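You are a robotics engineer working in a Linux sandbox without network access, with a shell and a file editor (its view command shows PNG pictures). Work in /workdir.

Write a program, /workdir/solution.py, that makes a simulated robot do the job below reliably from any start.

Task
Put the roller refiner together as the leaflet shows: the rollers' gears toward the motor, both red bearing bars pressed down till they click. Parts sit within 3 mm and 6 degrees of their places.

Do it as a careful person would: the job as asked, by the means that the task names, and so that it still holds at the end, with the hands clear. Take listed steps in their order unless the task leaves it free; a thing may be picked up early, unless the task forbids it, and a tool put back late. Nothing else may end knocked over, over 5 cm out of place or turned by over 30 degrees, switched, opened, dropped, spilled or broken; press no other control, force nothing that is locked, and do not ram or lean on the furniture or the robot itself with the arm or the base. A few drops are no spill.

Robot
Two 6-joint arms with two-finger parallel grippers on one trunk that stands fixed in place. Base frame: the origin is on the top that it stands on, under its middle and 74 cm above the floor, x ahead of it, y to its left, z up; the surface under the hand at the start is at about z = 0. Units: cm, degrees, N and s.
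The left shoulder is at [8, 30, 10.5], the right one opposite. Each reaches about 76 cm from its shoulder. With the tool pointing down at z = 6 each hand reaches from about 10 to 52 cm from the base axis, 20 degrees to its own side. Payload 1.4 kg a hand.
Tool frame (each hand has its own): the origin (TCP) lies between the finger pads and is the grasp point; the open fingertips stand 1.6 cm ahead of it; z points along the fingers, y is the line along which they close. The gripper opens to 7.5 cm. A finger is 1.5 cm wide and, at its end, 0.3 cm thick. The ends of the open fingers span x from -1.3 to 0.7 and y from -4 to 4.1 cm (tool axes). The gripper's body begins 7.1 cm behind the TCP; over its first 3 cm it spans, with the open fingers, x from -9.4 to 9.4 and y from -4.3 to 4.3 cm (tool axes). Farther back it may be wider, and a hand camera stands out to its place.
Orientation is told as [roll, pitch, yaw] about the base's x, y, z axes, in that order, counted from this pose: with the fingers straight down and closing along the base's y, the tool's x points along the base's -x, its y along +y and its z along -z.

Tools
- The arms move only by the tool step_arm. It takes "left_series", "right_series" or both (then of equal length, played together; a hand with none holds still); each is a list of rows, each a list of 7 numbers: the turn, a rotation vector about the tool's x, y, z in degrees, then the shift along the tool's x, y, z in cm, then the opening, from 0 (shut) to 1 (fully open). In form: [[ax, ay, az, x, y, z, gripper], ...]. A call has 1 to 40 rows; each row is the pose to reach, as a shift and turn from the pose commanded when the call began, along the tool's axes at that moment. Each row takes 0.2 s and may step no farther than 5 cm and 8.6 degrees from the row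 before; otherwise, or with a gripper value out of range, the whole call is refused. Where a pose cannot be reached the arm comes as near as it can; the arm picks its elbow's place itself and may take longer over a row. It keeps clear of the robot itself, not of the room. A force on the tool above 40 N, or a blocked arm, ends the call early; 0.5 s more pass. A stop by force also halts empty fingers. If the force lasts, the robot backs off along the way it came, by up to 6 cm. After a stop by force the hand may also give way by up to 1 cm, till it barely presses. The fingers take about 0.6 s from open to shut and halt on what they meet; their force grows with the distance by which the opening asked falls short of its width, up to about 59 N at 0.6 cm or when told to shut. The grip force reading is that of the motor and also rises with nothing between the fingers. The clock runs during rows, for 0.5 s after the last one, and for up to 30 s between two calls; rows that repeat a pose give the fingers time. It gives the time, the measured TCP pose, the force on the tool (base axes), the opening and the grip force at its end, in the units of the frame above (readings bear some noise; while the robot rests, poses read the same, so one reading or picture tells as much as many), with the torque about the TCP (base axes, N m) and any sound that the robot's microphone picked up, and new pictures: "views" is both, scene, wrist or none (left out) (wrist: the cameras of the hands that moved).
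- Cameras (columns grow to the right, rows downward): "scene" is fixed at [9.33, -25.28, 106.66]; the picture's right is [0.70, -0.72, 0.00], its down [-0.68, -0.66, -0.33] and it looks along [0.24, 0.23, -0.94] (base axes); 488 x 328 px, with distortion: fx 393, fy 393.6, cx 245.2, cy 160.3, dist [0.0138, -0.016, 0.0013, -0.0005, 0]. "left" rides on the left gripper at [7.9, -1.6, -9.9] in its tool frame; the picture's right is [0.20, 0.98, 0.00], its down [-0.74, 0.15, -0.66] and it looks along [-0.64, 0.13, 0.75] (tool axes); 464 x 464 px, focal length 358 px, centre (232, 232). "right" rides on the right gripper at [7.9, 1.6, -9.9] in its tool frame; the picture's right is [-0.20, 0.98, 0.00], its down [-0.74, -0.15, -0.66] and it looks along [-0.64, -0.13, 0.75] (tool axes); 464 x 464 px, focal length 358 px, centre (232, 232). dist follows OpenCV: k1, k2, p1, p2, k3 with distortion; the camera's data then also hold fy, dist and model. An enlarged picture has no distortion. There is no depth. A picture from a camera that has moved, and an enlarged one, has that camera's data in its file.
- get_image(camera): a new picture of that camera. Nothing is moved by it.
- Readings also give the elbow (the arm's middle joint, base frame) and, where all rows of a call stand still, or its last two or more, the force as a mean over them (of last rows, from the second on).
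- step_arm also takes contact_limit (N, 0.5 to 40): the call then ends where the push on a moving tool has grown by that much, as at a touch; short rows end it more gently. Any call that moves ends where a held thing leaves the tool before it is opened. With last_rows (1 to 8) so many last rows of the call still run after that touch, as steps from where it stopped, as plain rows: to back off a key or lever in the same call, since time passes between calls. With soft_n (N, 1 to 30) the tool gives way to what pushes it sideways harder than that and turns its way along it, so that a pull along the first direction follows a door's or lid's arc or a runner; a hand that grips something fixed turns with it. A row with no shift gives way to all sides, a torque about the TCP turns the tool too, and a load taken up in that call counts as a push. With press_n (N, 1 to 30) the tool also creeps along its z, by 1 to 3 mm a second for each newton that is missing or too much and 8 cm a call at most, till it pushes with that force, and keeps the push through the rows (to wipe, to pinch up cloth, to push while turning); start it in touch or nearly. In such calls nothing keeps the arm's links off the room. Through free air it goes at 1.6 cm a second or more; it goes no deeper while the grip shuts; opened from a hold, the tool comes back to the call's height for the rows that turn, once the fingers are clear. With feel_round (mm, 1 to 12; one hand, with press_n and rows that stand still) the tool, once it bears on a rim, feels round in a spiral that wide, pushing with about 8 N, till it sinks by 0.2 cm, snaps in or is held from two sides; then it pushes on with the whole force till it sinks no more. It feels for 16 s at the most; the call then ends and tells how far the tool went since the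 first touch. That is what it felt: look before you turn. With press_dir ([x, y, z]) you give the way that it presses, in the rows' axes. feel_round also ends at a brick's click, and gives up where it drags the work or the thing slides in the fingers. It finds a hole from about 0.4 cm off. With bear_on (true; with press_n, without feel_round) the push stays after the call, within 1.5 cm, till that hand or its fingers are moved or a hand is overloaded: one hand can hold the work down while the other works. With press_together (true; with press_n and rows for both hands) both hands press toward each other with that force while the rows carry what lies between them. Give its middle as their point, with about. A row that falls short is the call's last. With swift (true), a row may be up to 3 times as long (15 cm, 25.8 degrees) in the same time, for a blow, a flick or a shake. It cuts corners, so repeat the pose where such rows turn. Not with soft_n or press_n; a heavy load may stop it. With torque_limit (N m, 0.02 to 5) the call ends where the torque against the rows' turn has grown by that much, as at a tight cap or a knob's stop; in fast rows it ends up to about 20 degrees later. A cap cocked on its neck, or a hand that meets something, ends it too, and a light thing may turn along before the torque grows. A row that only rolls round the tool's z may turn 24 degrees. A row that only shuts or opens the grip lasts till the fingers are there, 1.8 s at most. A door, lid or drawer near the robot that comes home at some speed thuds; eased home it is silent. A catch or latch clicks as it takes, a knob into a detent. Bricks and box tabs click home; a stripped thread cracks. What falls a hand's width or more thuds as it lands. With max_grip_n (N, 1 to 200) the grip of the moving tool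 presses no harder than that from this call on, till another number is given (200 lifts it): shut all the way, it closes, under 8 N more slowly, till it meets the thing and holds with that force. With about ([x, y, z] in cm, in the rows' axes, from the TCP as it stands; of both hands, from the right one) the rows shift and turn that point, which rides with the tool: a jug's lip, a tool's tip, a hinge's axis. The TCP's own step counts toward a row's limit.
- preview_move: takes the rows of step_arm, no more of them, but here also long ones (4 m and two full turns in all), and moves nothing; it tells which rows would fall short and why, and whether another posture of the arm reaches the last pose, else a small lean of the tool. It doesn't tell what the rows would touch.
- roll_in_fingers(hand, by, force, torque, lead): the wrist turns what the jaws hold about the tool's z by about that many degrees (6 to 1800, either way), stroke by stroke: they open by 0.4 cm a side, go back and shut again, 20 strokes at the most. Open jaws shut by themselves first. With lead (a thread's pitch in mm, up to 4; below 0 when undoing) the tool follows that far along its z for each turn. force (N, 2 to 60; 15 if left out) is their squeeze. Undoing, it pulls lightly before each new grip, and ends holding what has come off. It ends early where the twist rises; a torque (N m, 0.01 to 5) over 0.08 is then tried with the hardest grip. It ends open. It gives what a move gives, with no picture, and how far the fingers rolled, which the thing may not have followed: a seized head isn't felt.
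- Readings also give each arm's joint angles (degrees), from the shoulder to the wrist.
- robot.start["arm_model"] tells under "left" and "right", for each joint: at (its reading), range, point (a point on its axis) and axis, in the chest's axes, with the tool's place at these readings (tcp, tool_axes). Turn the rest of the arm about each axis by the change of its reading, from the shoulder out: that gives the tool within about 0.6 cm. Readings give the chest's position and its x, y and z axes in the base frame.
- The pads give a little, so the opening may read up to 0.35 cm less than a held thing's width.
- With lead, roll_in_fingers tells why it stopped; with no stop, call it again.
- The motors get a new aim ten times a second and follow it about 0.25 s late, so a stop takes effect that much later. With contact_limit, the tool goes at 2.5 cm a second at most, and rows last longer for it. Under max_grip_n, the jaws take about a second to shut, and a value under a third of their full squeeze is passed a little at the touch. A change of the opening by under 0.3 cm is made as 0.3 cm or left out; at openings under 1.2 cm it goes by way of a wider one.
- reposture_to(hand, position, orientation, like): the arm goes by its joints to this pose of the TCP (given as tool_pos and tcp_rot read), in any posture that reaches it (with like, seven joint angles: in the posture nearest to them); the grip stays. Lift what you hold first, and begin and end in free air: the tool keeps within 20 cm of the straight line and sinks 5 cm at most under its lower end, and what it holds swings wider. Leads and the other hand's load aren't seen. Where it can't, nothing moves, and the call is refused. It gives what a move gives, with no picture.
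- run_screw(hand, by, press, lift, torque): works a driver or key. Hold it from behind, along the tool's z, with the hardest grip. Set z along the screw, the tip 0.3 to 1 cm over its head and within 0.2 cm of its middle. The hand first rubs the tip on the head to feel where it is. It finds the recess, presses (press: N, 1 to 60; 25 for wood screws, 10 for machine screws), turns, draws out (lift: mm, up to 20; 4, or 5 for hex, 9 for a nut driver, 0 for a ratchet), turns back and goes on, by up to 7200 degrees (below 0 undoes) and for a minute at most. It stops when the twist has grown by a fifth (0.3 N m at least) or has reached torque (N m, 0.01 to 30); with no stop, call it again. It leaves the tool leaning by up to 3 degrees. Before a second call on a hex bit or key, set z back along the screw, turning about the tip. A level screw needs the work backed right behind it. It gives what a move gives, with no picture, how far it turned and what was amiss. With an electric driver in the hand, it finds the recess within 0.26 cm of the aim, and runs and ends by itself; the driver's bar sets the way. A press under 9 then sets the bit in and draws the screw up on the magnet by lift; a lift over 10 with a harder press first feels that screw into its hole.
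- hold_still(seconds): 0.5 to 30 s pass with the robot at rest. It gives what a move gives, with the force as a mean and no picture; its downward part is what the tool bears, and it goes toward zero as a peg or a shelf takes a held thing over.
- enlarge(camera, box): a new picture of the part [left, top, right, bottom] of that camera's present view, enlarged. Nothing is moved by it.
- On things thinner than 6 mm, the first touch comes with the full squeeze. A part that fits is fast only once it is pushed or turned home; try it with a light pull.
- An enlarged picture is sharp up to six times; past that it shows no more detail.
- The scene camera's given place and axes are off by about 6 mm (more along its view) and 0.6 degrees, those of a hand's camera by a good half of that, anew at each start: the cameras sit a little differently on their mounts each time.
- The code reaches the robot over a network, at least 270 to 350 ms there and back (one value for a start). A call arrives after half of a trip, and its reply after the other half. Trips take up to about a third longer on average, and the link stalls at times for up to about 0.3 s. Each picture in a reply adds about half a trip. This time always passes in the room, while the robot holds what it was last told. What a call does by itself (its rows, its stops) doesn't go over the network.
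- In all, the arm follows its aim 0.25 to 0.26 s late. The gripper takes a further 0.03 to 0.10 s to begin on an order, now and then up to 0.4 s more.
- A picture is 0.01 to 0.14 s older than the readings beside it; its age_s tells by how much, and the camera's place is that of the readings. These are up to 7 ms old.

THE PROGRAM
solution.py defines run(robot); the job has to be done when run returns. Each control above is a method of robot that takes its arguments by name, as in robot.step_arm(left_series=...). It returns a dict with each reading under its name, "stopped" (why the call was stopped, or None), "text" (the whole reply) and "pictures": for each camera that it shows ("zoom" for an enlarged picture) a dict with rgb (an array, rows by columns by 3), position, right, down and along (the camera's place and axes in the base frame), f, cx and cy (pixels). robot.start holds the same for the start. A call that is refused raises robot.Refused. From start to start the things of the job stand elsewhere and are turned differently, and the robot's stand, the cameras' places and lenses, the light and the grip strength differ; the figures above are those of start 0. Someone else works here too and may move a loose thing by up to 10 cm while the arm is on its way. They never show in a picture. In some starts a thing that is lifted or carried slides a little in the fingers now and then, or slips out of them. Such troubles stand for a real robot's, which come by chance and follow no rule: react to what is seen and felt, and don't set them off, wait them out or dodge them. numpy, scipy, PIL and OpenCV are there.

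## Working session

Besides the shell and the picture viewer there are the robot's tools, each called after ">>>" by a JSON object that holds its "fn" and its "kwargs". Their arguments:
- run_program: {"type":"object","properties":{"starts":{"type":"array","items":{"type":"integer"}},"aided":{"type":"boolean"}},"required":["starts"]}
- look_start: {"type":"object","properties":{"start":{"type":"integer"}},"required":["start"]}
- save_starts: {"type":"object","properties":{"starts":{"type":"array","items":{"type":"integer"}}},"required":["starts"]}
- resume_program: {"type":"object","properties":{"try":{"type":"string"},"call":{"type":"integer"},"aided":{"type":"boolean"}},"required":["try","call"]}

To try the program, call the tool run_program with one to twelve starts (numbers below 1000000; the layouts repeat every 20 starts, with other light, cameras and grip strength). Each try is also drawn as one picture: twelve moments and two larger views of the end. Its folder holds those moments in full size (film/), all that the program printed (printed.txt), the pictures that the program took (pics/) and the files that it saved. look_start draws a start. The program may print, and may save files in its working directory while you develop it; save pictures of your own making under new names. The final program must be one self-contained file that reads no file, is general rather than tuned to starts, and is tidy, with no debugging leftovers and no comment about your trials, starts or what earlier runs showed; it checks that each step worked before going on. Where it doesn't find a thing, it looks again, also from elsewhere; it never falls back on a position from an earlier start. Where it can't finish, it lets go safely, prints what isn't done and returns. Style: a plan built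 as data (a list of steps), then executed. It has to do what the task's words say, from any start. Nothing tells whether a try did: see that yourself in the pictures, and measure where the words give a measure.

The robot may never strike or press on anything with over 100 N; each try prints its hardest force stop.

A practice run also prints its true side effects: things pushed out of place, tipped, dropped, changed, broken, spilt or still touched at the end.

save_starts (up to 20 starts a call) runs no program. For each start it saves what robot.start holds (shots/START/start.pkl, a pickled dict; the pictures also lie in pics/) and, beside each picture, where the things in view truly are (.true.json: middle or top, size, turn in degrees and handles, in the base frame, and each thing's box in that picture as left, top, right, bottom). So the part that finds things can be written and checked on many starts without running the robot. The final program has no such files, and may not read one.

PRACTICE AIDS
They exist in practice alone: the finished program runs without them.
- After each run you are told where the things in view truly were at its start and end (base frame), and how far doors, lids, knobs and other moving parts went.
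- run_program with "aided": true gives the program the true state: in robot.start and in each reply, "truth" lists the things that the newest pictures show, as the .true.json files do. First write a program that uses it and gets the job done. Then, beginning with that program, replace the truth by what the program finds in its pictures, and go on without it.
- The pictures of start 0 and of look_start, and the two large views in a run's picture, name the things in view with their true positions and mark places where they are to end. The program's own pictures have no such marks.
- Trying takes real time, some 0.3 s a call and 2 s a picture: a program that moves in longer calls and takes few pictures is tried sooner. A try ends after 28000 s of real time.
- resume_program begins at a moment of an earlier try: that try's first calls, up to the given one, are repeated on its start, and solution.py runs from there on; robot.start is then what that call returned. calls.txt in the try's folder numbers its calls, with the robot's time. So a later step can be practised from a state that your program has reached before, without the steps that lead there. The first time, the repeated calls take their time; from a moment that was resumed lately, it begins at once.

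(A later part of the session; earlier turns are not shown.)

View /workdir/tmp/z.png

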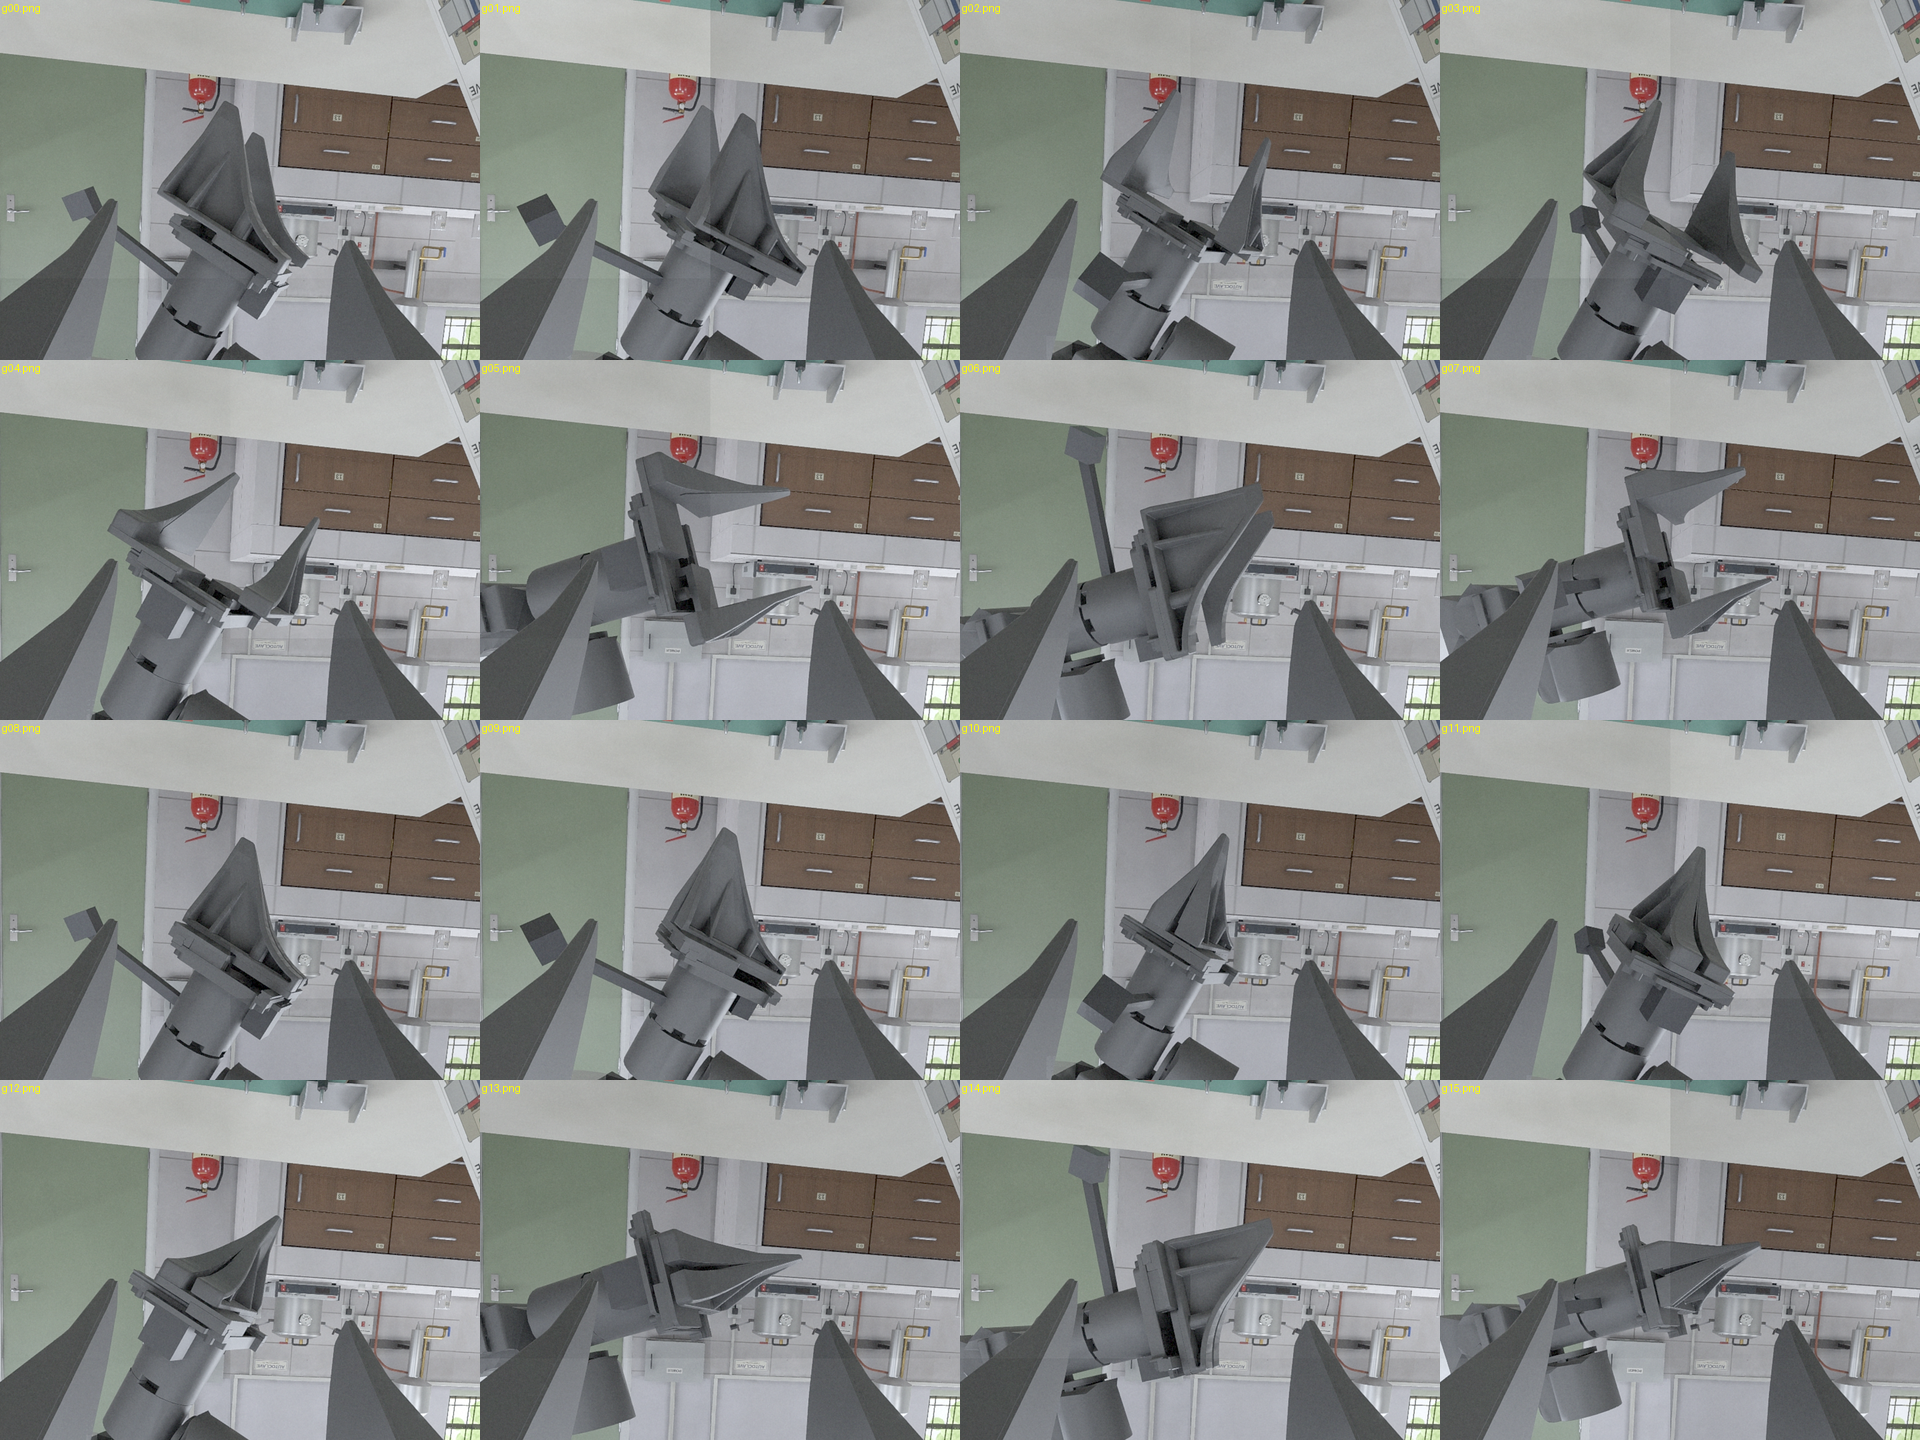

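```bash
cd /workdir; ls dev dev/tmp runs; wc -l dev/*.py
```

```text
dev:
__pycache__
collect.py
fitpar.py
geo.py
kin.py
models.py
mv.py
par.json

runs:
002_start15
003_start2
004_start2
005_start0
006_start0
007_start15
008_start15
009_start9
   62 dev/collect.py
   51 dev/fitpar.py
  146 dev/geo.py
   51 dev/kin.py
   69 dev/models.py
   39 dev/mv.py
  418 totalls: cannot access 'dev/tmp': No such file or directory
```

```bash
cd /workdir/dev; cat kin.py mv.py collect.py
```

```text
import numpy as np
from scipy.spatial.transform import Rotation as Rot
DOWN=np.diag([-1.,1.,-1.])
def rx(a):
    c,s=np.cos(np.radians(a)),np.sin(np.radians(a));return np.array([[1,0,0],[0,c,-s],[0,s,c]])
def ry(a):
    c,s=np.cos(np.radians(a)),np.sin(np.radians(a));return np.array([[c,0,s],[0,1,0],[-s,0,c]])
def rz(a):
    c,s=np.cos(np.radians(a)),np.sin(np.radians(a));return np.array([[c,-s,0],[s,c,0],[0,0,1]])
def pose(R=None,p=(0,0,0)):
    T=np.eye(4)
    if R is not None:T[:3,:3]=R
    T[:3,3]=p;return T
def inv(T):
    return pose(T[:3,:3].T,-T[:3,:3].T@T[:3,3])
def rpy2R(o): return rz(o[2])@ry(o[1])@rx(o[0])@DOWN
def R2rpy(R): return Rot.from_matrix(R@DOWN).as_euler('xyz',degrees=True)
def rv(R): return Rot.from_matrix(R).as_rotvec(degrees=True)
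BASE={'left':np.array([6,30,10.5]),'right':np.array([6,-30,10.5])}
LO=np.array([-148,-88,2,-88,-88,-118.]);HI=np.array([148,118,175,88,88,118.])
def canon(hand,j):
    s=1 if hand=='right' else -1
    return np.array([s*j[0],j[1],j[3],j[4],s*(j[5]-90),s*j[6]])
def uncanon(hand,q):
    s=1 if hand=='right' else -1
    return [s*q[0],q[1],0,q[2],q[3],90+s*q[4],s*q[5]]
def chain(hand,q):
    T=pose(rz(q[0]),BASE[hand]);out=[T]
    T=T@pose(ry(q[1]),(2,0,0));out.append(T)
    T=T@pose(ry(q[2]),(0,0,26.4));out.append(T)
    T=T@pose(ry(q[3]),(-6,0,24.5));out.append(T)
    T=T@pose(rx(q[4]),(0,0,7.405));out.append(T)
    T=T@pose(rz(q[5]));out.append(T)
    T=T@pose(None,(4.4,0,16.635));out.append(T)
    return out
def fk(hand,q): return chain(hand,q)[-1]
L2=26.4;L3=np.hypot(6,24.5);B3=np.degrees(np.arctan2(6,24.5))
def ik(hand,T,margin=0):
    R=T[:3,:3];W=T[:3,3]-R@np.array([4.4,0,16.635])-BASE[hand]
    q1=np.degrees(np.arctan2(W[1],W[0]));Rl=rz(-q1)@R
    z=Rl[:,2];q5=np.degrees(np.arcsin(np.clip(-z[1],-1,1)));phi=np.degrees(np.arctan2(z[0],z[2]))%360
    M=rx(-q5)@ry(-phi)@Rl;q6=np.degrees(np.arctan2(M[1,0],M[0,0]))
    r=np.hypot(W[0],W[1])-2-7.405*np.sin(np.radians(phi));h=W[2]-7.405*np.cos(np.radians(phi))
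    c=(r*r+h*h-L2*L2-L3*L3)/(2*L2*L3)
    if abs(c)>1:return None
    e=np.arccos(c);q2=np.degrees(np.arctan2(r,h)-np.arctan2(L3*np.sin(e),L2+L3*np.cos(e)));q3=np.degrees(e)+B3
    q=np.array([q1,q2,q3,phi-q2-q3,q5,q6])
    if (q<LO+margin).any() or (q>HI-margin).any():return None
    return q
def read_pose(r,hand): return pose(rpy2R(r[hand+'_tcp_rot']),r[hand+'_tool_pos'])
def read_q(r,hand): return canon(hand,r[hand+'_joint angles'])
import pickle
from kin import *
np.set_printoptions(precision=2,suppress=True,linewidth=170)
class Rig:
    def __init__(s,robot):
        s.robot=robot;s.r=robot.start;s.cmd={h:read_pose(s.r,h) for h in BASE};s.grip={h:1.0 for h in BASE};s.log=[];s.n=0
    def sync(s,h,T):
        s.r=s.robot.reposture_to(hand=h,position=list(map(float,T[:3,3])),orientation=list(map(float,R2rpy(T[:3,:3]))));s.cmd[h]=T
    def rows(s,h,Ts,grip=None,**kw):
        if grip is not None:s.grip[h]=grip
        for i in range(0,len(Ts),40):
            part=Ts[i:i+40];I=inv(s.cmd[h])
            rows=[[*map(float,rv((I@T)[:3,:3])),*map(float,(I@T)[:3,3]),s.grip[h]] for T in part]
            s.r=s.robot.step_arm(**{h+'_series':rows},views='none',**kw);s.cmd[h]=part[-1]
            if s.r['stopped']:print('STOP',s.r['stopped']);s.cmd[h]=read_pose(s.r,h);break
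        return s.r
    def goq(s,h,q,speed=1.0,**kw):
        q0=ik(h,s.cmd[h],-20)
        n=1
        while True:
            Ts=[fk(h,q0+(q-q0)*k/n) for k in range(n+1)]
            if all(np.linalg.norm(a[:3,3]-b[:3,3])<3.5*speed and np.linalg.norm(rv(a[:3,:3].T@b[:3,:3]))<7*speed for a,b in zip(Ts,Ts[1:])):break
            n+=1
        return s.rows(h,Ts[1:],**kw)
    def go(s,h,T,**kw):
        q=ik(h,T);assert q is not None,T
        return s.goq(h,q,**kw)
    def line(s,h,T,step=1.5,**kw):
        A=s.cmd[h];w=rv(A[:3,:3].T@T[:3,:3]);n=int(max(np.linalg.norm(T[:3,3]-A[:3,3])/step,np.linalg.norm(w)/5))+1
        return s.rows(h,[pose(A[:3,:3]@Rot.from_rotvec(w*k/n,degrees=True).as_matrix(),A[:3,3]+(T[:3,3]-A[:3,3])*k/n) for k in range(1,n+1)],**kw)
    def show(s,h,tag=''):
        T=read_pose(s.r,h);qc=ik(h,s.cmd[h],-20)
        print(tag,h,'t',s.r['time'],'dp',T[:3,3]-s.cmd[h][:3,3],'dq',read_q(s.r,h)-qc if qc is not None else None,'F',s.r[h+'_wrist_force'],s.r[h+'_opening'])
    def shot(s,cam,box=None,tag=''):
        r=s.robot.get_image(camera=cam) if box is None else s.robot.enlarge(camera=cam,box=list(map(float,box)))
        p=r['pictures'][cam if box is None else 'zoom']
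        s.log.append(dict(tag=tag,cam=cam,box=box,pic=p,r={k:v for k,v in s.r.items() if k!='pictures'},truth=r.get('truth'),cmd={k:v.copy() for k,v in s.cmd.items()}))
        return p
    def save(s): pickle.dump(s.log,open('log.pkl','wb'))
from mv import *
from PIL import Image
def campose(c): return pose(np.c_[c['right'],c['down'],c['along']],c['position'])
def safe(h,q,zmin):
    C=chain(h,q);T=C[-1]
    pts=np.array([[x,y,z,1] for x,y,z in [(0,4,1.6),(0,-4,1.6),(9.5,3,-9),(9.5,-3,-9),(-8,9,-7),(-8,-9,-7),(0,9,-7),(0,-9,-7)]])@T.T
    pts=np.r_[pts[:,:3],[c[:3,3] for c in C[2:]]]
    if (pts[:,2]<zmin).any():return False
    w=rz(-q[0])@(C[4][:3,3]-BASE[h])
    if w[0]<12 or q[1]<-45 or q[2]>140 or q[2]<25:return False
    if (np.hypot(pts[:8,0]-BASE[h][0],pts[:8,1]-BASE[h][1])<13).any():return False
    if (pts[:,0]>50+np.clip(pts[:,2],0,30)*0.3).any():return False
    if (np.hypot(pts[:,0],pts[:,1])<14).any():return False
    s=1 if h=='left' else -1
    if (s*pts[:,1]<-14).any():return False
    return True
def views(g,h,X,target,n,dist,zmin,rng,tries=30000):
    c=[]
    for k in range(tries):
        d=rng.normal(size=3);d[2]=-abs(d[2])-0.15;d/=np.linalg.norm(d)
        cam=np.array(target)-d*rng.uniform(*dist)
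        ray=np.array([rng.uniform(-.2,.2),rng.uniform(-.38,-.25),1]);ray/=np.linalg.norm(ray)
        R=Rot.from_rotvec(d*rng.uniform(-np.pi,np.pi)).as_matrix()@Rot.align_vectors([d],[ray])[0].as_matrix()
        q=ik(h,pose(R,cam)@inv(X),4)
        if q is not None and abs(q[4])<55 and safe(h,q,zmin):c.append((d,q))
        if len(c)>300:break
    if not c:return []
    out=[min(c,key=lambda a:a[0][2])]
    while len(out)<n: out.append(max(c,key=lambda a:min(np.linalg.norm(a[0]-b[0]) for b in out)))
    return [q for d,q in out]
def travel(g,h,q,zmin,rng):
    q0=ik(h,g.cmd[h],-20)
    def ok(a,b):return all(safe(h,a+(b-a)*t,zmin-1) for t in np.linspace(0.1,1,15))
    if ok(q0,q):g.goq(h,q);return True
    for k in range(300):
        m=(q0+q)/2+rng.normal(size=6)*[15,20,20,20,10,10]
        if (m>LO+3).all() and (m<HI-3).all() and ok(q0,m) and ok(m,q):g.goq(h,m);g.goq(h,q);return True
    return False
def collect(robot,jobs):
    g=Rig(robot);rng=np.random.default_rng(1);X={}
    park={'left':np.array([35,0,70,60,0,0.]),'right':np.array([-35,0,70,60,0,0.])}
    for h in BASE:
        X[h]=inv(g.cmd[h])@campose(robot.start['pictures'][h])
        T=g.cmd[h].copy();T[2,3]+=2;g.sync(h,T);g.goq(h,park[h])
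    things=robot.start['truth']
    for h,name,idx,n,dist,zmin,tiles in jobs:
        th=[t for t in things if t['name']==name][idx]
        for q in views(g,h,X[h],th['centre'],n,dist,zmin,rng):
            if not travel(g,h,q,zmin,rng):print('no path');continue
            g.r=robot.hold_still(seconds=0.5)
            c=g.shot(h,tag=f'{name}{idx}')
            p=(np.array(th['centre'])-c['position'])@campose(c)[:3,:3];u=232+c['f']*p[:2]/p[2];rad=c['f']*(np.linalg.norm(th['size'])/2+1)/p[2]+10
            s=464//tiles;big=np.array(Image.fromarray(c['rgb']).resize((464*tiles,464*tiles),Image.BICUBIC))
            for i in range(tiles):
                for j in range(tiles):
                    if i*s>260 or np.hypot(max(abs((j+.5)*s-u[0])-s/2,0),max(abs((i+.5)*s-u[1])-s/2,0))>rad*.85:continue
                    z=robot.enlarge(camera=h,box=[j*s,i*s,(j+1)*s,(i+1)*s])['pictures']['zoom']
                    assert abs(z['f']-tiles*c['f'])<1 and abs(z['cx']-(232-j*s)*tiles)<.6,(z['f'],z['cx'],z['cy'],i,j)
                    big[i*464:(i+1)*464,j*464:(j+1)*464]=z['rgb']
            g.log[-1]['big']=dict(c,rgb=big,f=c['f']*tiles,cx=232*tiles,cy=232*tiles);g.save()
        travel(g,h,park[h],zmin,rng)
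    g.save()
```

```bash
cd /workdir/dev; cat geo.py models.py; cat par.json
```

```text
import cv2
import numpy as np
from scipy.spatial import ConvexHull
from kin import *

def unit(v): return v/np.linalg.norm(v,axis=-1,keepdims=True)
def carry(T,points): return np.asarray(points)@T[:3,:3].T+T[:3,3]
def turn(w): return Rot.from_rotvec(w,degrees=True).as_matrix()
def box(x,y,z): return np.array([(a,b,c) for a in x for b in y for c in z],float)
def prism(axis,span,outline):
    return np.array([np.insert(np.array(p,float),axis,s) for s in span for p in outline])
def circle(centre,r,n=24):
    a=(np.arange(n)+.5)*2*np.pi/n;r=r*(1+.5*(1/np.cos(np.pi/n)-1))
    return np.c_[centre[0]+r*np.cos(a),centre[1]+r*np.sin(a)]
def lathe(axis,centre,profile,n=24):
    return np.vstack([prism(axis,[s],circle(centre,r,n)) for s,r in profile])
def rounded(x,y,r,n=4):
    out=[]
    for k,(cx,cy) in enumerate([(x[1]-r,y[1]-r),(x[0]+r,y[1]-r),(x[0]+r,y[0]+r),(x[1]-r,y[0]+r)]):
        out+=[(cx+r*np.cos(a),cy+r*np.sin(a)) for a in (k+np.linspace(0,1,n))*np.pi/2]
    return out

class Shape:
    def __init__(s,solids,marks=(),gap=0.2):
        s.solids=solids;s.marks=marks;planes=[];rows=[];base=0
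        for pts,paint in solids:
            hull=ConvexHull(pts);eq=hull.equations
            face=np.argmax(np.abs(eq[:,None]-eq[None]).sum(2)<1e-4,axis=1)
            planes.append(eq[np.unique(face)])
            for f,near in enumerate(hull.neighbors):
                for k,g in enumerate(near):
                    if f<g and face[f]!=face[g]:
                        i,j=np.delete(hull.simplices[f],k);rows.append((base+i,base+j,eq[f,:3],eq[g,:3],paint,False))
            base+=len(pts)
        for pts,normal,paint in marks:
            for i in range(len(pts)):rows.append((base+i,base+(i+1)%len(pts),normal,normal,paint,True))
            base+=len(pts)
        s.planes=np.vstack(planes).astype(np.float32);s.first=np.cumsum([0]+[len(p) for p in planes[:-1]])
        s.V=np.vstack([a[0] for a in solids]+[a[0] for a in marks]);s.corners=np.vstack([a[0] for a in solids])
        i,j,n1,n2,paint,mark=map(np.array,zip(*rows));length=np.linalg.norm(s.V[i]-s.V[j],axis=1)
        edge=np.repeat(np.arange(len(i)),np.maximum(np.round(length/gap),1).astype(int))
        count=np.bincount(edge);t=(np.arange(len(edge))-(np.cumsum(count)-count)[edge]+.5)/count[edge]
        i,j,n1,n2,paint,mark=(a[edge] for a in (i,j,n1,n2,paint,mark));weight=np.minimum(length[edge]/count[edge]/gap,1)
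        P=s.V[i]+(s.V[j]-s.V[i])*t[:,None];D=unit(s.V[j]-s.V[i])
        # an edge that lies flush with, or inside, another solid doesn't show
        a=np.arange(12)*np.pi/6+.26;side=np.cross(D,n1)
        inside=sum((s.depth(P+.03*(np.cos(b)*n1+np.sin(b)*side))<0).astype(int) for b in a)
        keep=mark|((inside!=6)&(inside<11))|((inside==6)&(s.depth(P+.02*n1)>0)&(s.depth(P+.02*n2)>0)&((n1*n2).sum(1)>.8))
        s.i,s.j,s.t,s.P,s.D,s.n1,s.n2,s.paint,s.mark,s.weight,s.hollow=(a[keep] for a in (i,j,t,P,D,n1*1.,n2*1.,paint,mark,weight,inside>6))
        s.sharp=s.mark|((s.n1*s.n2).sum(1)<0.8)
        s.middle=(s.corners.min(0)+s.corners.max(0))/2;s.radius=np.linalg.norm(s.corners-s.middle,axis=1).max()
    def depth(s,P):
        d=P.astype(np.float32)@s.planes[:,:3].T+s.planes[:,3]
        return np.maximum.reduceat(d,s.first,axis=1).min(1)
    def hides(s,eye,P,short=0.06):
        ray=P-eye;L=np.linalg.norm(ray,axis=1);ray=ray/L[:,None];c=s.middle-eye
        near=np.flatnonzero(c@c-(ray@c)**2<s.radius**2);out=np.zeros(len(P),bool)
        if len(near):
            rate=ray[near].astype(np.float32)@s.planes[:,:3].T;rate[rate==0]=1e-9
            t=-(s.planes[:,:3]@eye+s.planes[:,3]+.004).astype(np.float32)/rate
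            enter=np.maximum.reduceat(np.where(rate<0,t,0),s.first,axis=1);leave=np.minimum.reduceat(np.where(rate>0,t,1e9),s.first,axis=1)
            out[near]=((enter<leave)&(enter<L[near,None]-short)).any(1)
        return out
    def seen(s,eye):
        v=eye-s.P;f1=(v*s.n1).sum(1)>0;f2=(v*s.n2).sum(1)>0
        k=np.flatnonzero(np.where(s.hollow,f1|f2,(f1!=f2)|(s.sharp&f1&f2)))
        k=k[~s.hides(eye,s.P[k])]
        return k,((f1!=f2)&~s.hollow)[k]

class View:
    def __init__(s,pic):
        s.rgb=pic['rgb'];s.f=pic['f'];s.c=np.array([pic['cx'],pic['cy']])-.5
        s.T=pose(np.c_[pic['right'],pic['down'],pic['along']],pic['position']);s.T[:3,:3]=Rot.from_matrix(s.T[:3,:3]).as_matrix()
        s.log=np.log(s.rgb.astype(np.float32)+20);s.cache={};s.size=np.array(s.rgb.shape[1::-1])
    def pixel(s,P): return s.c+s.f*P[...,:2]/np.maximum(P[...,2:],.1)
    def tensor(s,blur):
        if blur not in s.cache:
            im=cv2.GaussianBlur(s.log,(0,0),blur)
            gx=cv2.Sobel(im,cv2.CV_32F,1,0,scale=blur/8);gy=cv2.Sobel(im,cv2.CV_32F,0,1,scale=blur/8)
            s.cache[blur]=np.dstack([(gx*gx-gy*gy).sum(2),2*(gx*gy).sum(2)])
        return s.cache[blur]

def sample(im,uv): return cv2.remap(im,np.ascontiguousarray(uv,np.float32),None,cv2.INTER_LINEAR)

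def project(view,shape,T,others=(),most=900):
    """T: shape in the camera; others: (shape, pose in camera)"""
    k,rim=shape.seen(inv(T)[:3,3]);P=carry(T,shape.P[k]);uv=view.pixel(P)
    ok=(P[:,2]>2)&(uv>3).all(1)&(uv<view.size-4).all(1)
    for o,To in others:
        I=inv(To);m=np.flatnonzero(ok);ok[m]=~o.hides(I[:3,3],carry(I,P[m]))
    k,rim,P,uv=k[ok],rim[ok],P[ok],uv[ok]
    d=view.pixel(P+.01*shape.D[k]@T[:3,:3].T)-uv;L=np.linalg.norm(d,axis=1)+1e-9
    n=np.c_[-d[:,1],d[:,0]]/L[:,None];w=shape.weight[k]*np.minimum(L/.01*P[:,2]/view.f,1)
    out=view.pixel(P+.01*(shape.n1[k]+shape.n2[k])@T[:3,:3].T)-uv;n*=np.where((out*n).sum(1)<0,-1,1)[:,None]
    m=np.flatnonzero(w>.1)
    if len(m)>most:m=m[np.linspace(0,len(m)-1,most).astype(int)]
    return k[m],rim[m],P[m],uv[m],n[m],w[m]

def edges_near(view,uv,n,reach,blur,keep=3):
    step=blur*.7;s=np.arange(-int(reach/step)-1,int(reach/step)+2)*step
    t=np.c_[-n[:,1],n[:,0]];J=view.tensor(blur);r=0
    for side in (-2,0,2):
        r=r+sample(J,uv[:,None]+s[None,:,None]*n[:,None]+side*blur*t[:,None])
    r=np.sqrt(np.maximum(r[...,0]*(n[:,:1]**2-n[:,1:]**2)+r[...,1]*2*n[:,:1]*n[:,1:],0)/3)
    a,b,c=r[:,:-2],r[:,1:-1],r[:,2:]
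    peak=np.where((b>a)&(b>=c),b,0);at=s[1:-1]+step*np.clip(.5*(a-c)/np.minimum(a-2*b+c,-1e-9),-.5,.5)
    best=np.argsort(-peak/(peak+.03)*np.exp(-.5*(at/reach)**2),axis=1)[:,:keep]
    g=np.take_along_axis(peak,best,1)
    return np.take_along_axis(at,best,1),g**2/(g**2+.02**2)*(.6+.4*g/(g+.15))

def jacobian(view,P,n,centre):
    g=view.f/P[:,2:]*np.c_[n,-(n*P[:,:2]).sum(1)/P[:,2]]
    return np.c_[np.cross(P-centre,g)*np.pi/180,g],g
def nudge(T,x,centre):
    R=turn(x[:3]);return pose(R,centre-R@centre+x[3:])@T
def match(at,strength,d,sigma):
    p=strength*np.exp(-.5*((at-d[:,None])/sigma)**2);total=p.sum(1)
    return (p*at).sum(1)/(total+1e-9),total/(total+.25)

def track(view,shape,T,others=(),stages=((24,3.),(12,2.),(6,1.2),(3,1.2)),spread=(4,1.)):
    for reach,blur in stages:
        k,rim,P,uv,n,w=project(view,shape,T,others)
        if len(k)<10:return T,0
        at,st=edges_near(view,uv,n,reach,blur);centre=carry(T,shape.middle);J,_=jacobian(view,P,n,centre);x=np.zeros(6)
        for sigma in np.geomspace(reach*.6,max(reach*.2,.8),8):
            goal,m=match(at,st,J@x,sigma);W=w*m/sigma**2
            x=np.linalg.solve(J.T@(J*W[:,None])+np.diag(np.repeat(spread,3)**-2.)*5,J.T@(W*goal))
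        T=nudge(T,x,centre)
    return T,(w*match(at,st,J@x,1.2)[1]).sum()/w.sum()/.8

def search(view,shape,Ts,window,others=(),scale=4,top=3):
    small=cv2.resize(view.log,None,fx=1/scale,fy=1/scale,interpolation=cv2.INTER_AREA)
    im=cv2.GaussianBlur(small,(0,0),.8);gx=cv2.Sobel(im,cv2.CV_32F,1,0,scale=.1);gy=cv2.Sobel(im,cv2.CV_32F,0,1,scale=.1)
    A,B=(gx*gx-gy*gy).sum(2),2*(gx*gy).sum(2);maps=[];W=int(window/scale)
    for b in range(12):
        a=b*np.pi/6;g=np.maximum(A*np.cos(a)+B*np.sin(a)-.5*np.hypot(A,B),0)*2;g=g/(g+.03**2)
        g=cv2.GaussianBlur(cv2.dilate(g,np.ones((3,3))),(0,0),1);maps.append(np.pad(g-.7*cv2.blur(g,(21,21)),W+2))
    out=[]
    for T in Ts:
        k,rim,P,uv,n,w=project(view,shape,T,others,300)
        if len(k)<10:continue
        b=np.round(np.arctan2(n[:,1],n[:,0])/np.pi*12).astype(int)%12;px=np.round((uv+.5)/scale-.5).astype(int)+2;S=0
        for (u,v),bb,ww in zip(px,b,w):S=S+ww*maps[bb][v:v+2*W+1,u:u+2*W+1]
        v,u=np.unravel_index(np.argmax(S),S.shape);c=uv.mean(0);a0=unit(np.r_[(c-view.c)/view.f,1]);a1=unit(np.r_[(c+scale*np.array([u-W,v-W])-view.c)/view.f,1])
        out.append((S[v,u]/w.sum(),pose(turn(np.degrees(np.cross(a0,a1))))@T))
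    out.sort(key=lambda a:-a[0]);return out[:top]
from geo import *
def refiner(p):
    S=[];M=[];sy=(p['sy0'],p['sy1']);sx=(p['sx0'],p['sx1'])
    S.append((np.vstack([prism(2,(p['plate0']+.15,p['plate']-.15),rounded(sx,sy,.35)),prism(2,(p['plate0'],p['plate']),rounded((sx[0]+.15,sx[1]-.15),(sy[0]+.15,sy[1]-.15),.2))]),'cream'))
    for x in (sx[0]+p['fin'],sx[1]-p['fin']):
        for y in (sy[0]+p['fin'],sy[1]-p['fin']):S.append((lathe(2,(x,y),[(0,p['fr']),(p['plate0'],p['fr'])],12),'black'))
    e,h,c,ch=p['end'],p['slot']/2,p['ch'],p['chz'];pitch=p['pitch']
    for s in (-1,1):
        X=(s*p['wx']-p['wt']/2,s*p['wx']+p['wt']/2);top=p['top']
        S.append((box(X,(-e,e),(p['plate'],p['seat'])),'cream'));S.append((box(X,(p['lowend'],-e),(p['plate'],p['low'])),'cream'))
        for a,b in ((-e,-pitch-h),(-pitch+h,-h),(h,pitch-h),(pitch+h,e)):
            S.append((prism(0,X,[(a,p['seat']),(b,p['seat']),(b,top-ch),(b-c,top),(a+c,top),(a,top-ch)]),'cream'))
        for y,z0,z1 in ((pitch/2,top,p['pin']),(p['lowy'],p['low'],p['lowpin'])):
            S.append((lathe(2,(s*p['wx'],y),[(z0,p['pr']),(z1-p['cone'],p['pr']),(z1,p['tip'])],12),'steel'))
    for y in (p['stop0'],p['stop1']):S.append((box((-p['stopx'],p['stopx']),(y-p['stopw']/2,y+p['stopw']/2),(p['plate'],p['stopz'])),'cream'))
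    mx=(p['mx0'],p['mx1']);my=(p['my0'],p['my1']);r=p['mr'];ins=lambda a,d:(a[0]+d,a[1]-d)
    S.append((np.vstack([prism(2,(p['mz0']+r*(1-np.sin(a)),p['mz']-r*(1-np.sin(a))),rounded(ins(mx,r*(1-np.cos(a))),ins(my,r*(1-np.cos(a))),r*np.cos(a)+.01,4)) for a in np.radians([0,30,60,90])]),'cream'))
    S.append((lathe(2,(p['bx'],p['by']),[(p['mz'],p['br']),(p['bz'],p['br'])],20),'green'))
    S.append((lathe(0,(0,p['pinz']),[(p['pinx0'],p['pinr']),(p['pinx1'],p['pinr'])],20),'brass'))
    for k in range(7):
        y=p['vy']+k*p['vp'];M.append((prism(2,[p['vz']],[(p['vx0'],y-p['vw']),(p['vx1'],y-p['vw']),(p['vx1'],y+p['vw']),(p['vx0'],y+p['vw'])]),(0,0,1),'black'))
    M.append((prism(0,[-p['wx']-p['wt']/2-.02],[(p['ly0'],p['lz0']),(p['ly1'],p['lz0']),(p['ly1'],p['lz1']),(p['ly0'],p['lz1'])]),(-1,0,0),'navy'))
    return S,M
def bar(p):
    S=[(box((-p['l'],p['l']),(-p['w'],p['w']),(0,p['h'])),'red')]
    for x in (-p['pitch'],0,p['pitch']):
        S.append((np.vstack([box((x-p['tx'],x+p['tx']),(-p['ty'],p['ty']),(0,-p['tz']+p['cz'])),box((x-p['tx']+p['cx'],x+p['tx']-p['cx']),(-p['ty']+p['cy'],p['ty']-p['cy']),(-p['tz'],))]),'red'))
    M=[(prism(2,[z],circle((x,0),p['hr'],12)),(0,0,n),'red') for x in (-p['pitch']/2,p['pitch']/2) for z,n in ((0,-1),(p['h'],1))]
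    return S,M
def hopper(p):
    S=[];M=[];w,b,t,z0,z1,z2,l=p['w'],p['b'],p['t'],p['z0'],p['z1'],p['z2'],p['l']
    for s in (-1,1):
        S.append((prism(1,(s*l,s*(l-p['te'])),[(-w,z2),(w,z2),(w,z1),(b,z0),(-b,z0),(-w,z1)]),'blue'))
        S.append((box((s*w,s*(w-t)),(-l,l),(z1,z2)),'blue'))
        S.append((prism(1,(-l,l),[(s*w,z1),(s*(w-t),z1),(s*(b-t),z0),(s*b,z0)]),'blue'))
        S.append((lathe(2,(0,s*p['ey']),[(p['e0'],p['er']),(p['e1'],p['er'])],20),'blue'))
        S.append((box((-p['nw'],p['nw']),(s*l,s*(p['ey']-.35)),(p['n0'],p['n1'])),'blue'))
        M+=[(prism(2,[z],circle((0,s*p['ey']),p['hr'],12)),(0,0,n),'blue') for z,n in ((p['e0'],-1),(p['e1'],1))]
    return S,M
def chute(p):
    S=[];M=[]
    S.append((prism(1,(-p['pl'],p['pl']),[(p['ax'],p['az']),(p['bx'],p['bz']),(p['bx']-p['dx'],p['bz']-p['t']),(p['ax']+p['adx'],p['az']-p['at'])]),'steel'))
    for s in (-1,1):
        S.append((prism(1,(s*p['l'],s*(p['l']-p['te'])),[(p['x0'],p['z0']),(p['x0'],p['z1']),(p['x2'],p['z2']),(p['x3'],p['z3']),(p['x3'],p['z4'])]),'steel'))
        S.append((lathe(2,(0,s*p['ey']),[(p['e0'],p['er']),(p['e1'],p['er'])],20),'steel'))
        M+=[(prism(2,[z],circle((0,s*p['ey']),p['hr'],12)),(0,0,n),'steel') for z,n in ((p['e0'],-1),(p['e1'],1))]
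    return S,M
def roller(p):
    r,h,c=p['r'],p['h'],p['c']
    return [(lathe(0,(0,0),[(-h,r-c),(-h+c,r),(h-c,r),(h,r-c)],40),'steel'),(lathe(0,(0,0),[(p['s0'],p['sr']),(p['g0'],p['sr'])],20),'steel'),(lathe(0,(0,0),[(p['g0'],p['gr']),(p['g1'],p['gr'])],40),'brass')],[]
def pan(p):
    l,w,t,h,r=p['l'],p['w'],p['t'],p['h'],p['r']
    S=[(prism(2,(0,p['f']),rounded((-l+t,l-t),(-w+t,w-t),r-t,3)),'steel')]
    o=rounded((-l,l),(-w,w),r,3);i=rounded((-l+t,l-t),(-w+t,w-t),r-t,3)
    for k in range(12):S.append((prism(2,(0,h),[o[k-1],o[k],i[k],i[k-1]]),'steel'))
    return S,[]
PAR=dict(
refiner=dict(sx0=-5.8,sx1=12.4,sy0=-11.2,sy1=10.,plate0=.5,plate=1.4,fin=.6,fr=.9,end=6.8,slot=1.15,ch=.25,chz=.35,pitch=4.2,wx=4.4,wt=.8,top=8.1,seat=5.0,lowend=-10.4,low=4.3,pin=10.6,lowy=-9.2,lowpin=6.4,pr=.22,cone=.4,tip=.08,
 stop0=-9.3,stop1=9.,stopx=2.,stopw=.5,stopz=2.,mx0=6.6,mx1=11.7,my0=-6.3,my1=6.3,mr=.8,mz0=1.2,mz=7.9,bx=9.2,by=-3.95,br=.65,bz=8.25,pinz=2.8,pinx0=5.,pinx1=6.6,pinr=.9,vy=-.9,vp=.8,vx0=7.8,vx1=10.6,vw=.15,vz=7.92,ly0=-4.5,ly1=4.5,lz0=2.3,lz1=4.3),
bar=dict(l=6.8,w=.6,h=1.2,pitch=4.2,tx=.52,ty=.45,tz=1.7,cz=.3,cx=.15,cy=.02,hr=.3),
hopper=dict(w=2.7,b=1.2,t=.3,te=.3,z0=0,z1=3.,z2=4.2,l=3.6,ey=4.4,e0=.8,e1=2.,er=.55,nw=.4,n0=1.,n1=2.,hr=.3),
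chute=dict(pl=3.55,ax=-3.2,az=1.7,bx=3.1,bz=-1.0,dx=.05,t=.25,adx=.3,at=.2,l=3.75,te=.2,x0=-2.6,z0=1.3,z1=2.8,x2=0.,z2=2.8,x3=3.1,z3=.3,z4=-1.2,ey=4.4,e0=0,e1=1.2,er=.55,hr=.3),
roller=dict(r=2.,h=3.6,c=.1,s0=-5.6,sr=.5,g0=5.3,g1=6.1,gr=2.1),
pan=dict(l=8.5,w=3.7,t=.12,h=1.6,r=.5,f=.12))
import json,os
if os.path.exists('/workdir/dev/par.json'):
    for k,v in json.load(open('/workdir/dev/par.json')).items():PAR[k].update({a:b for a,b in v.items() if a in PAR[k]})
BUILD=dict(refiner=refiner,bar=bar,hopper=hopper,chute=chute,roller=roller,pan=pan)
def make(n,gap=.2): return Shape(*BUILD[n](PAR[n]),gap=gap)
{"refiner": {"sx0": -5.959424609438508, "sx1": 12.205653727612217, "sy0": -11.28146726916578, "sy1": 10.038122310554192, "plate0": 0.5319191386025333, "plate": 1.2945999571309577, "fin": 0.7922618195112642, "fr": 0.9453157459700274, "end": 6.787915738962329, "slot": 1.2168107572337317, "ch": 0.28633600180989466, "chz": 0.3009339795885093, "pitch": 4.1035420583385696, "wx": 4.4, "wt": 0.7828300165101175, "top": 7.991541841782905, "seat": 5.056382589105081, "lowend": -10.199268222825413, "low": 4.577545163774282, "pin": 10.6, "lowy": -9.207304738069567, "lowpin": 6.408351664354758, "pr": 0.24471565169597698, "cone": 0.29485240888221503, "tip": 0.09633529611596367, "stop0": -9.19985431709427, "stop1": 9.18923330052306, "stopx": 1.9899694065739026, "stopw": 0.47760000018170473, "stopz": 1.9863976122230351, "mx0": 6.595123544136171, "mx1": 11.812037421988316, "my0": -6.226025904139702, "my1": 6.227137019557332, "mr": 0.8981290097241784, "mz0": 1.3842021815078642, "mz": 7.8285540039735935, "bx": 9.203111312643891, "by": -4.008617324304251, "br": 0.672428671567247, "bz": 8.255139887989433, "pinz": 2.55565667698828, "pinx0": 5.0, "pinx1": 6.6, "pinr": 0.8355474505989192, "vy":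 -0.9522683310645974, "vp": 0.8009987482687797, "vx0": 7.7932995785003305, "vx1": 10.606278624881034, "vw": 0.15607292595403527, "vz": 7.812479684862854, "ly0": -4.485778460238078, "ly1": 4.490186048018186, "lz0": 1.9199398162831238, "lz1": 4.454763738946004}, "bar": {"l": 6.801536300711753, "w": 0.5993042384936388, "h": 1.109181793253767, "pitch": 4.1, "tx": 0.5504590338768434, "ty": 0.37954211912816305, "tz": 1.7951814564356046, "cz": 0.253806822324223, "cx": 0.15120391173939224, "cy": -0.0006088506233244567, "hr": 0.35059778784045986}, "hopper": {"w": 2.696830721869973, "b": 1.4120449912304964, "t": 0.29026831854719637, "te": 0.28970691580591956, "z0": 0.048976912938170344, "z1": 2.623194042393382, "z2": 4.2, "l": 3.491950521383265, "ey": 4.4, "e0": 1.3507891528890543, "e1": 2.278804071797385, "er": 0.6527738256279986, "nw": 0.3933702244047418, "n0": 1.4372205307270365, "n1": 2.294279493026241, "hr": 0.2979682201312352}, "chute": {"pl": 3.5529076752664186, "ax": -2.904906566025107, "az": 1.373701776473545, "bx": 3.397323922938607, "bz": -1.1319058876306534, "dx": -0.0022307221257969467, "t": 0.21669055701517628, "adx": 0.06790346979859209, "at": 0.1415819557163366, "l": 3.748801096076104, "te": 0.19701196994220768, "x0": -2.176343673687599, "z0": 0.8521528744653127, "z1": 2.7103198511617412, "x2": 0.9877235842414341, "z2": 2.7235386120564407, "x3": 3.3902635568510355, "z3": 0.43803142262583855, "z4": -1.3438320960484267, "ey": 4.4, "e0": 0.0, "e1": 1.1988143302331906, "er": 0.6509641428054315, "hr": 0.29693882794056753}, "roller": {"r": 2.0, "h": 3.794167722109397, "c": 0.10145912551203067, "s0": -5.724971307629896, "sr": 0.5497899895530888, "g0": 5.072333674159985, "g1": 5.861760380121787, "gr": 2.0700917542163633}, "pan": {"l": 8.5, "w": 3.660084147781404, "t": 0.08907521613062369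, "h": 1.6, "r": 0.35558110271109583, "f": 0.04977629986973683}}
```

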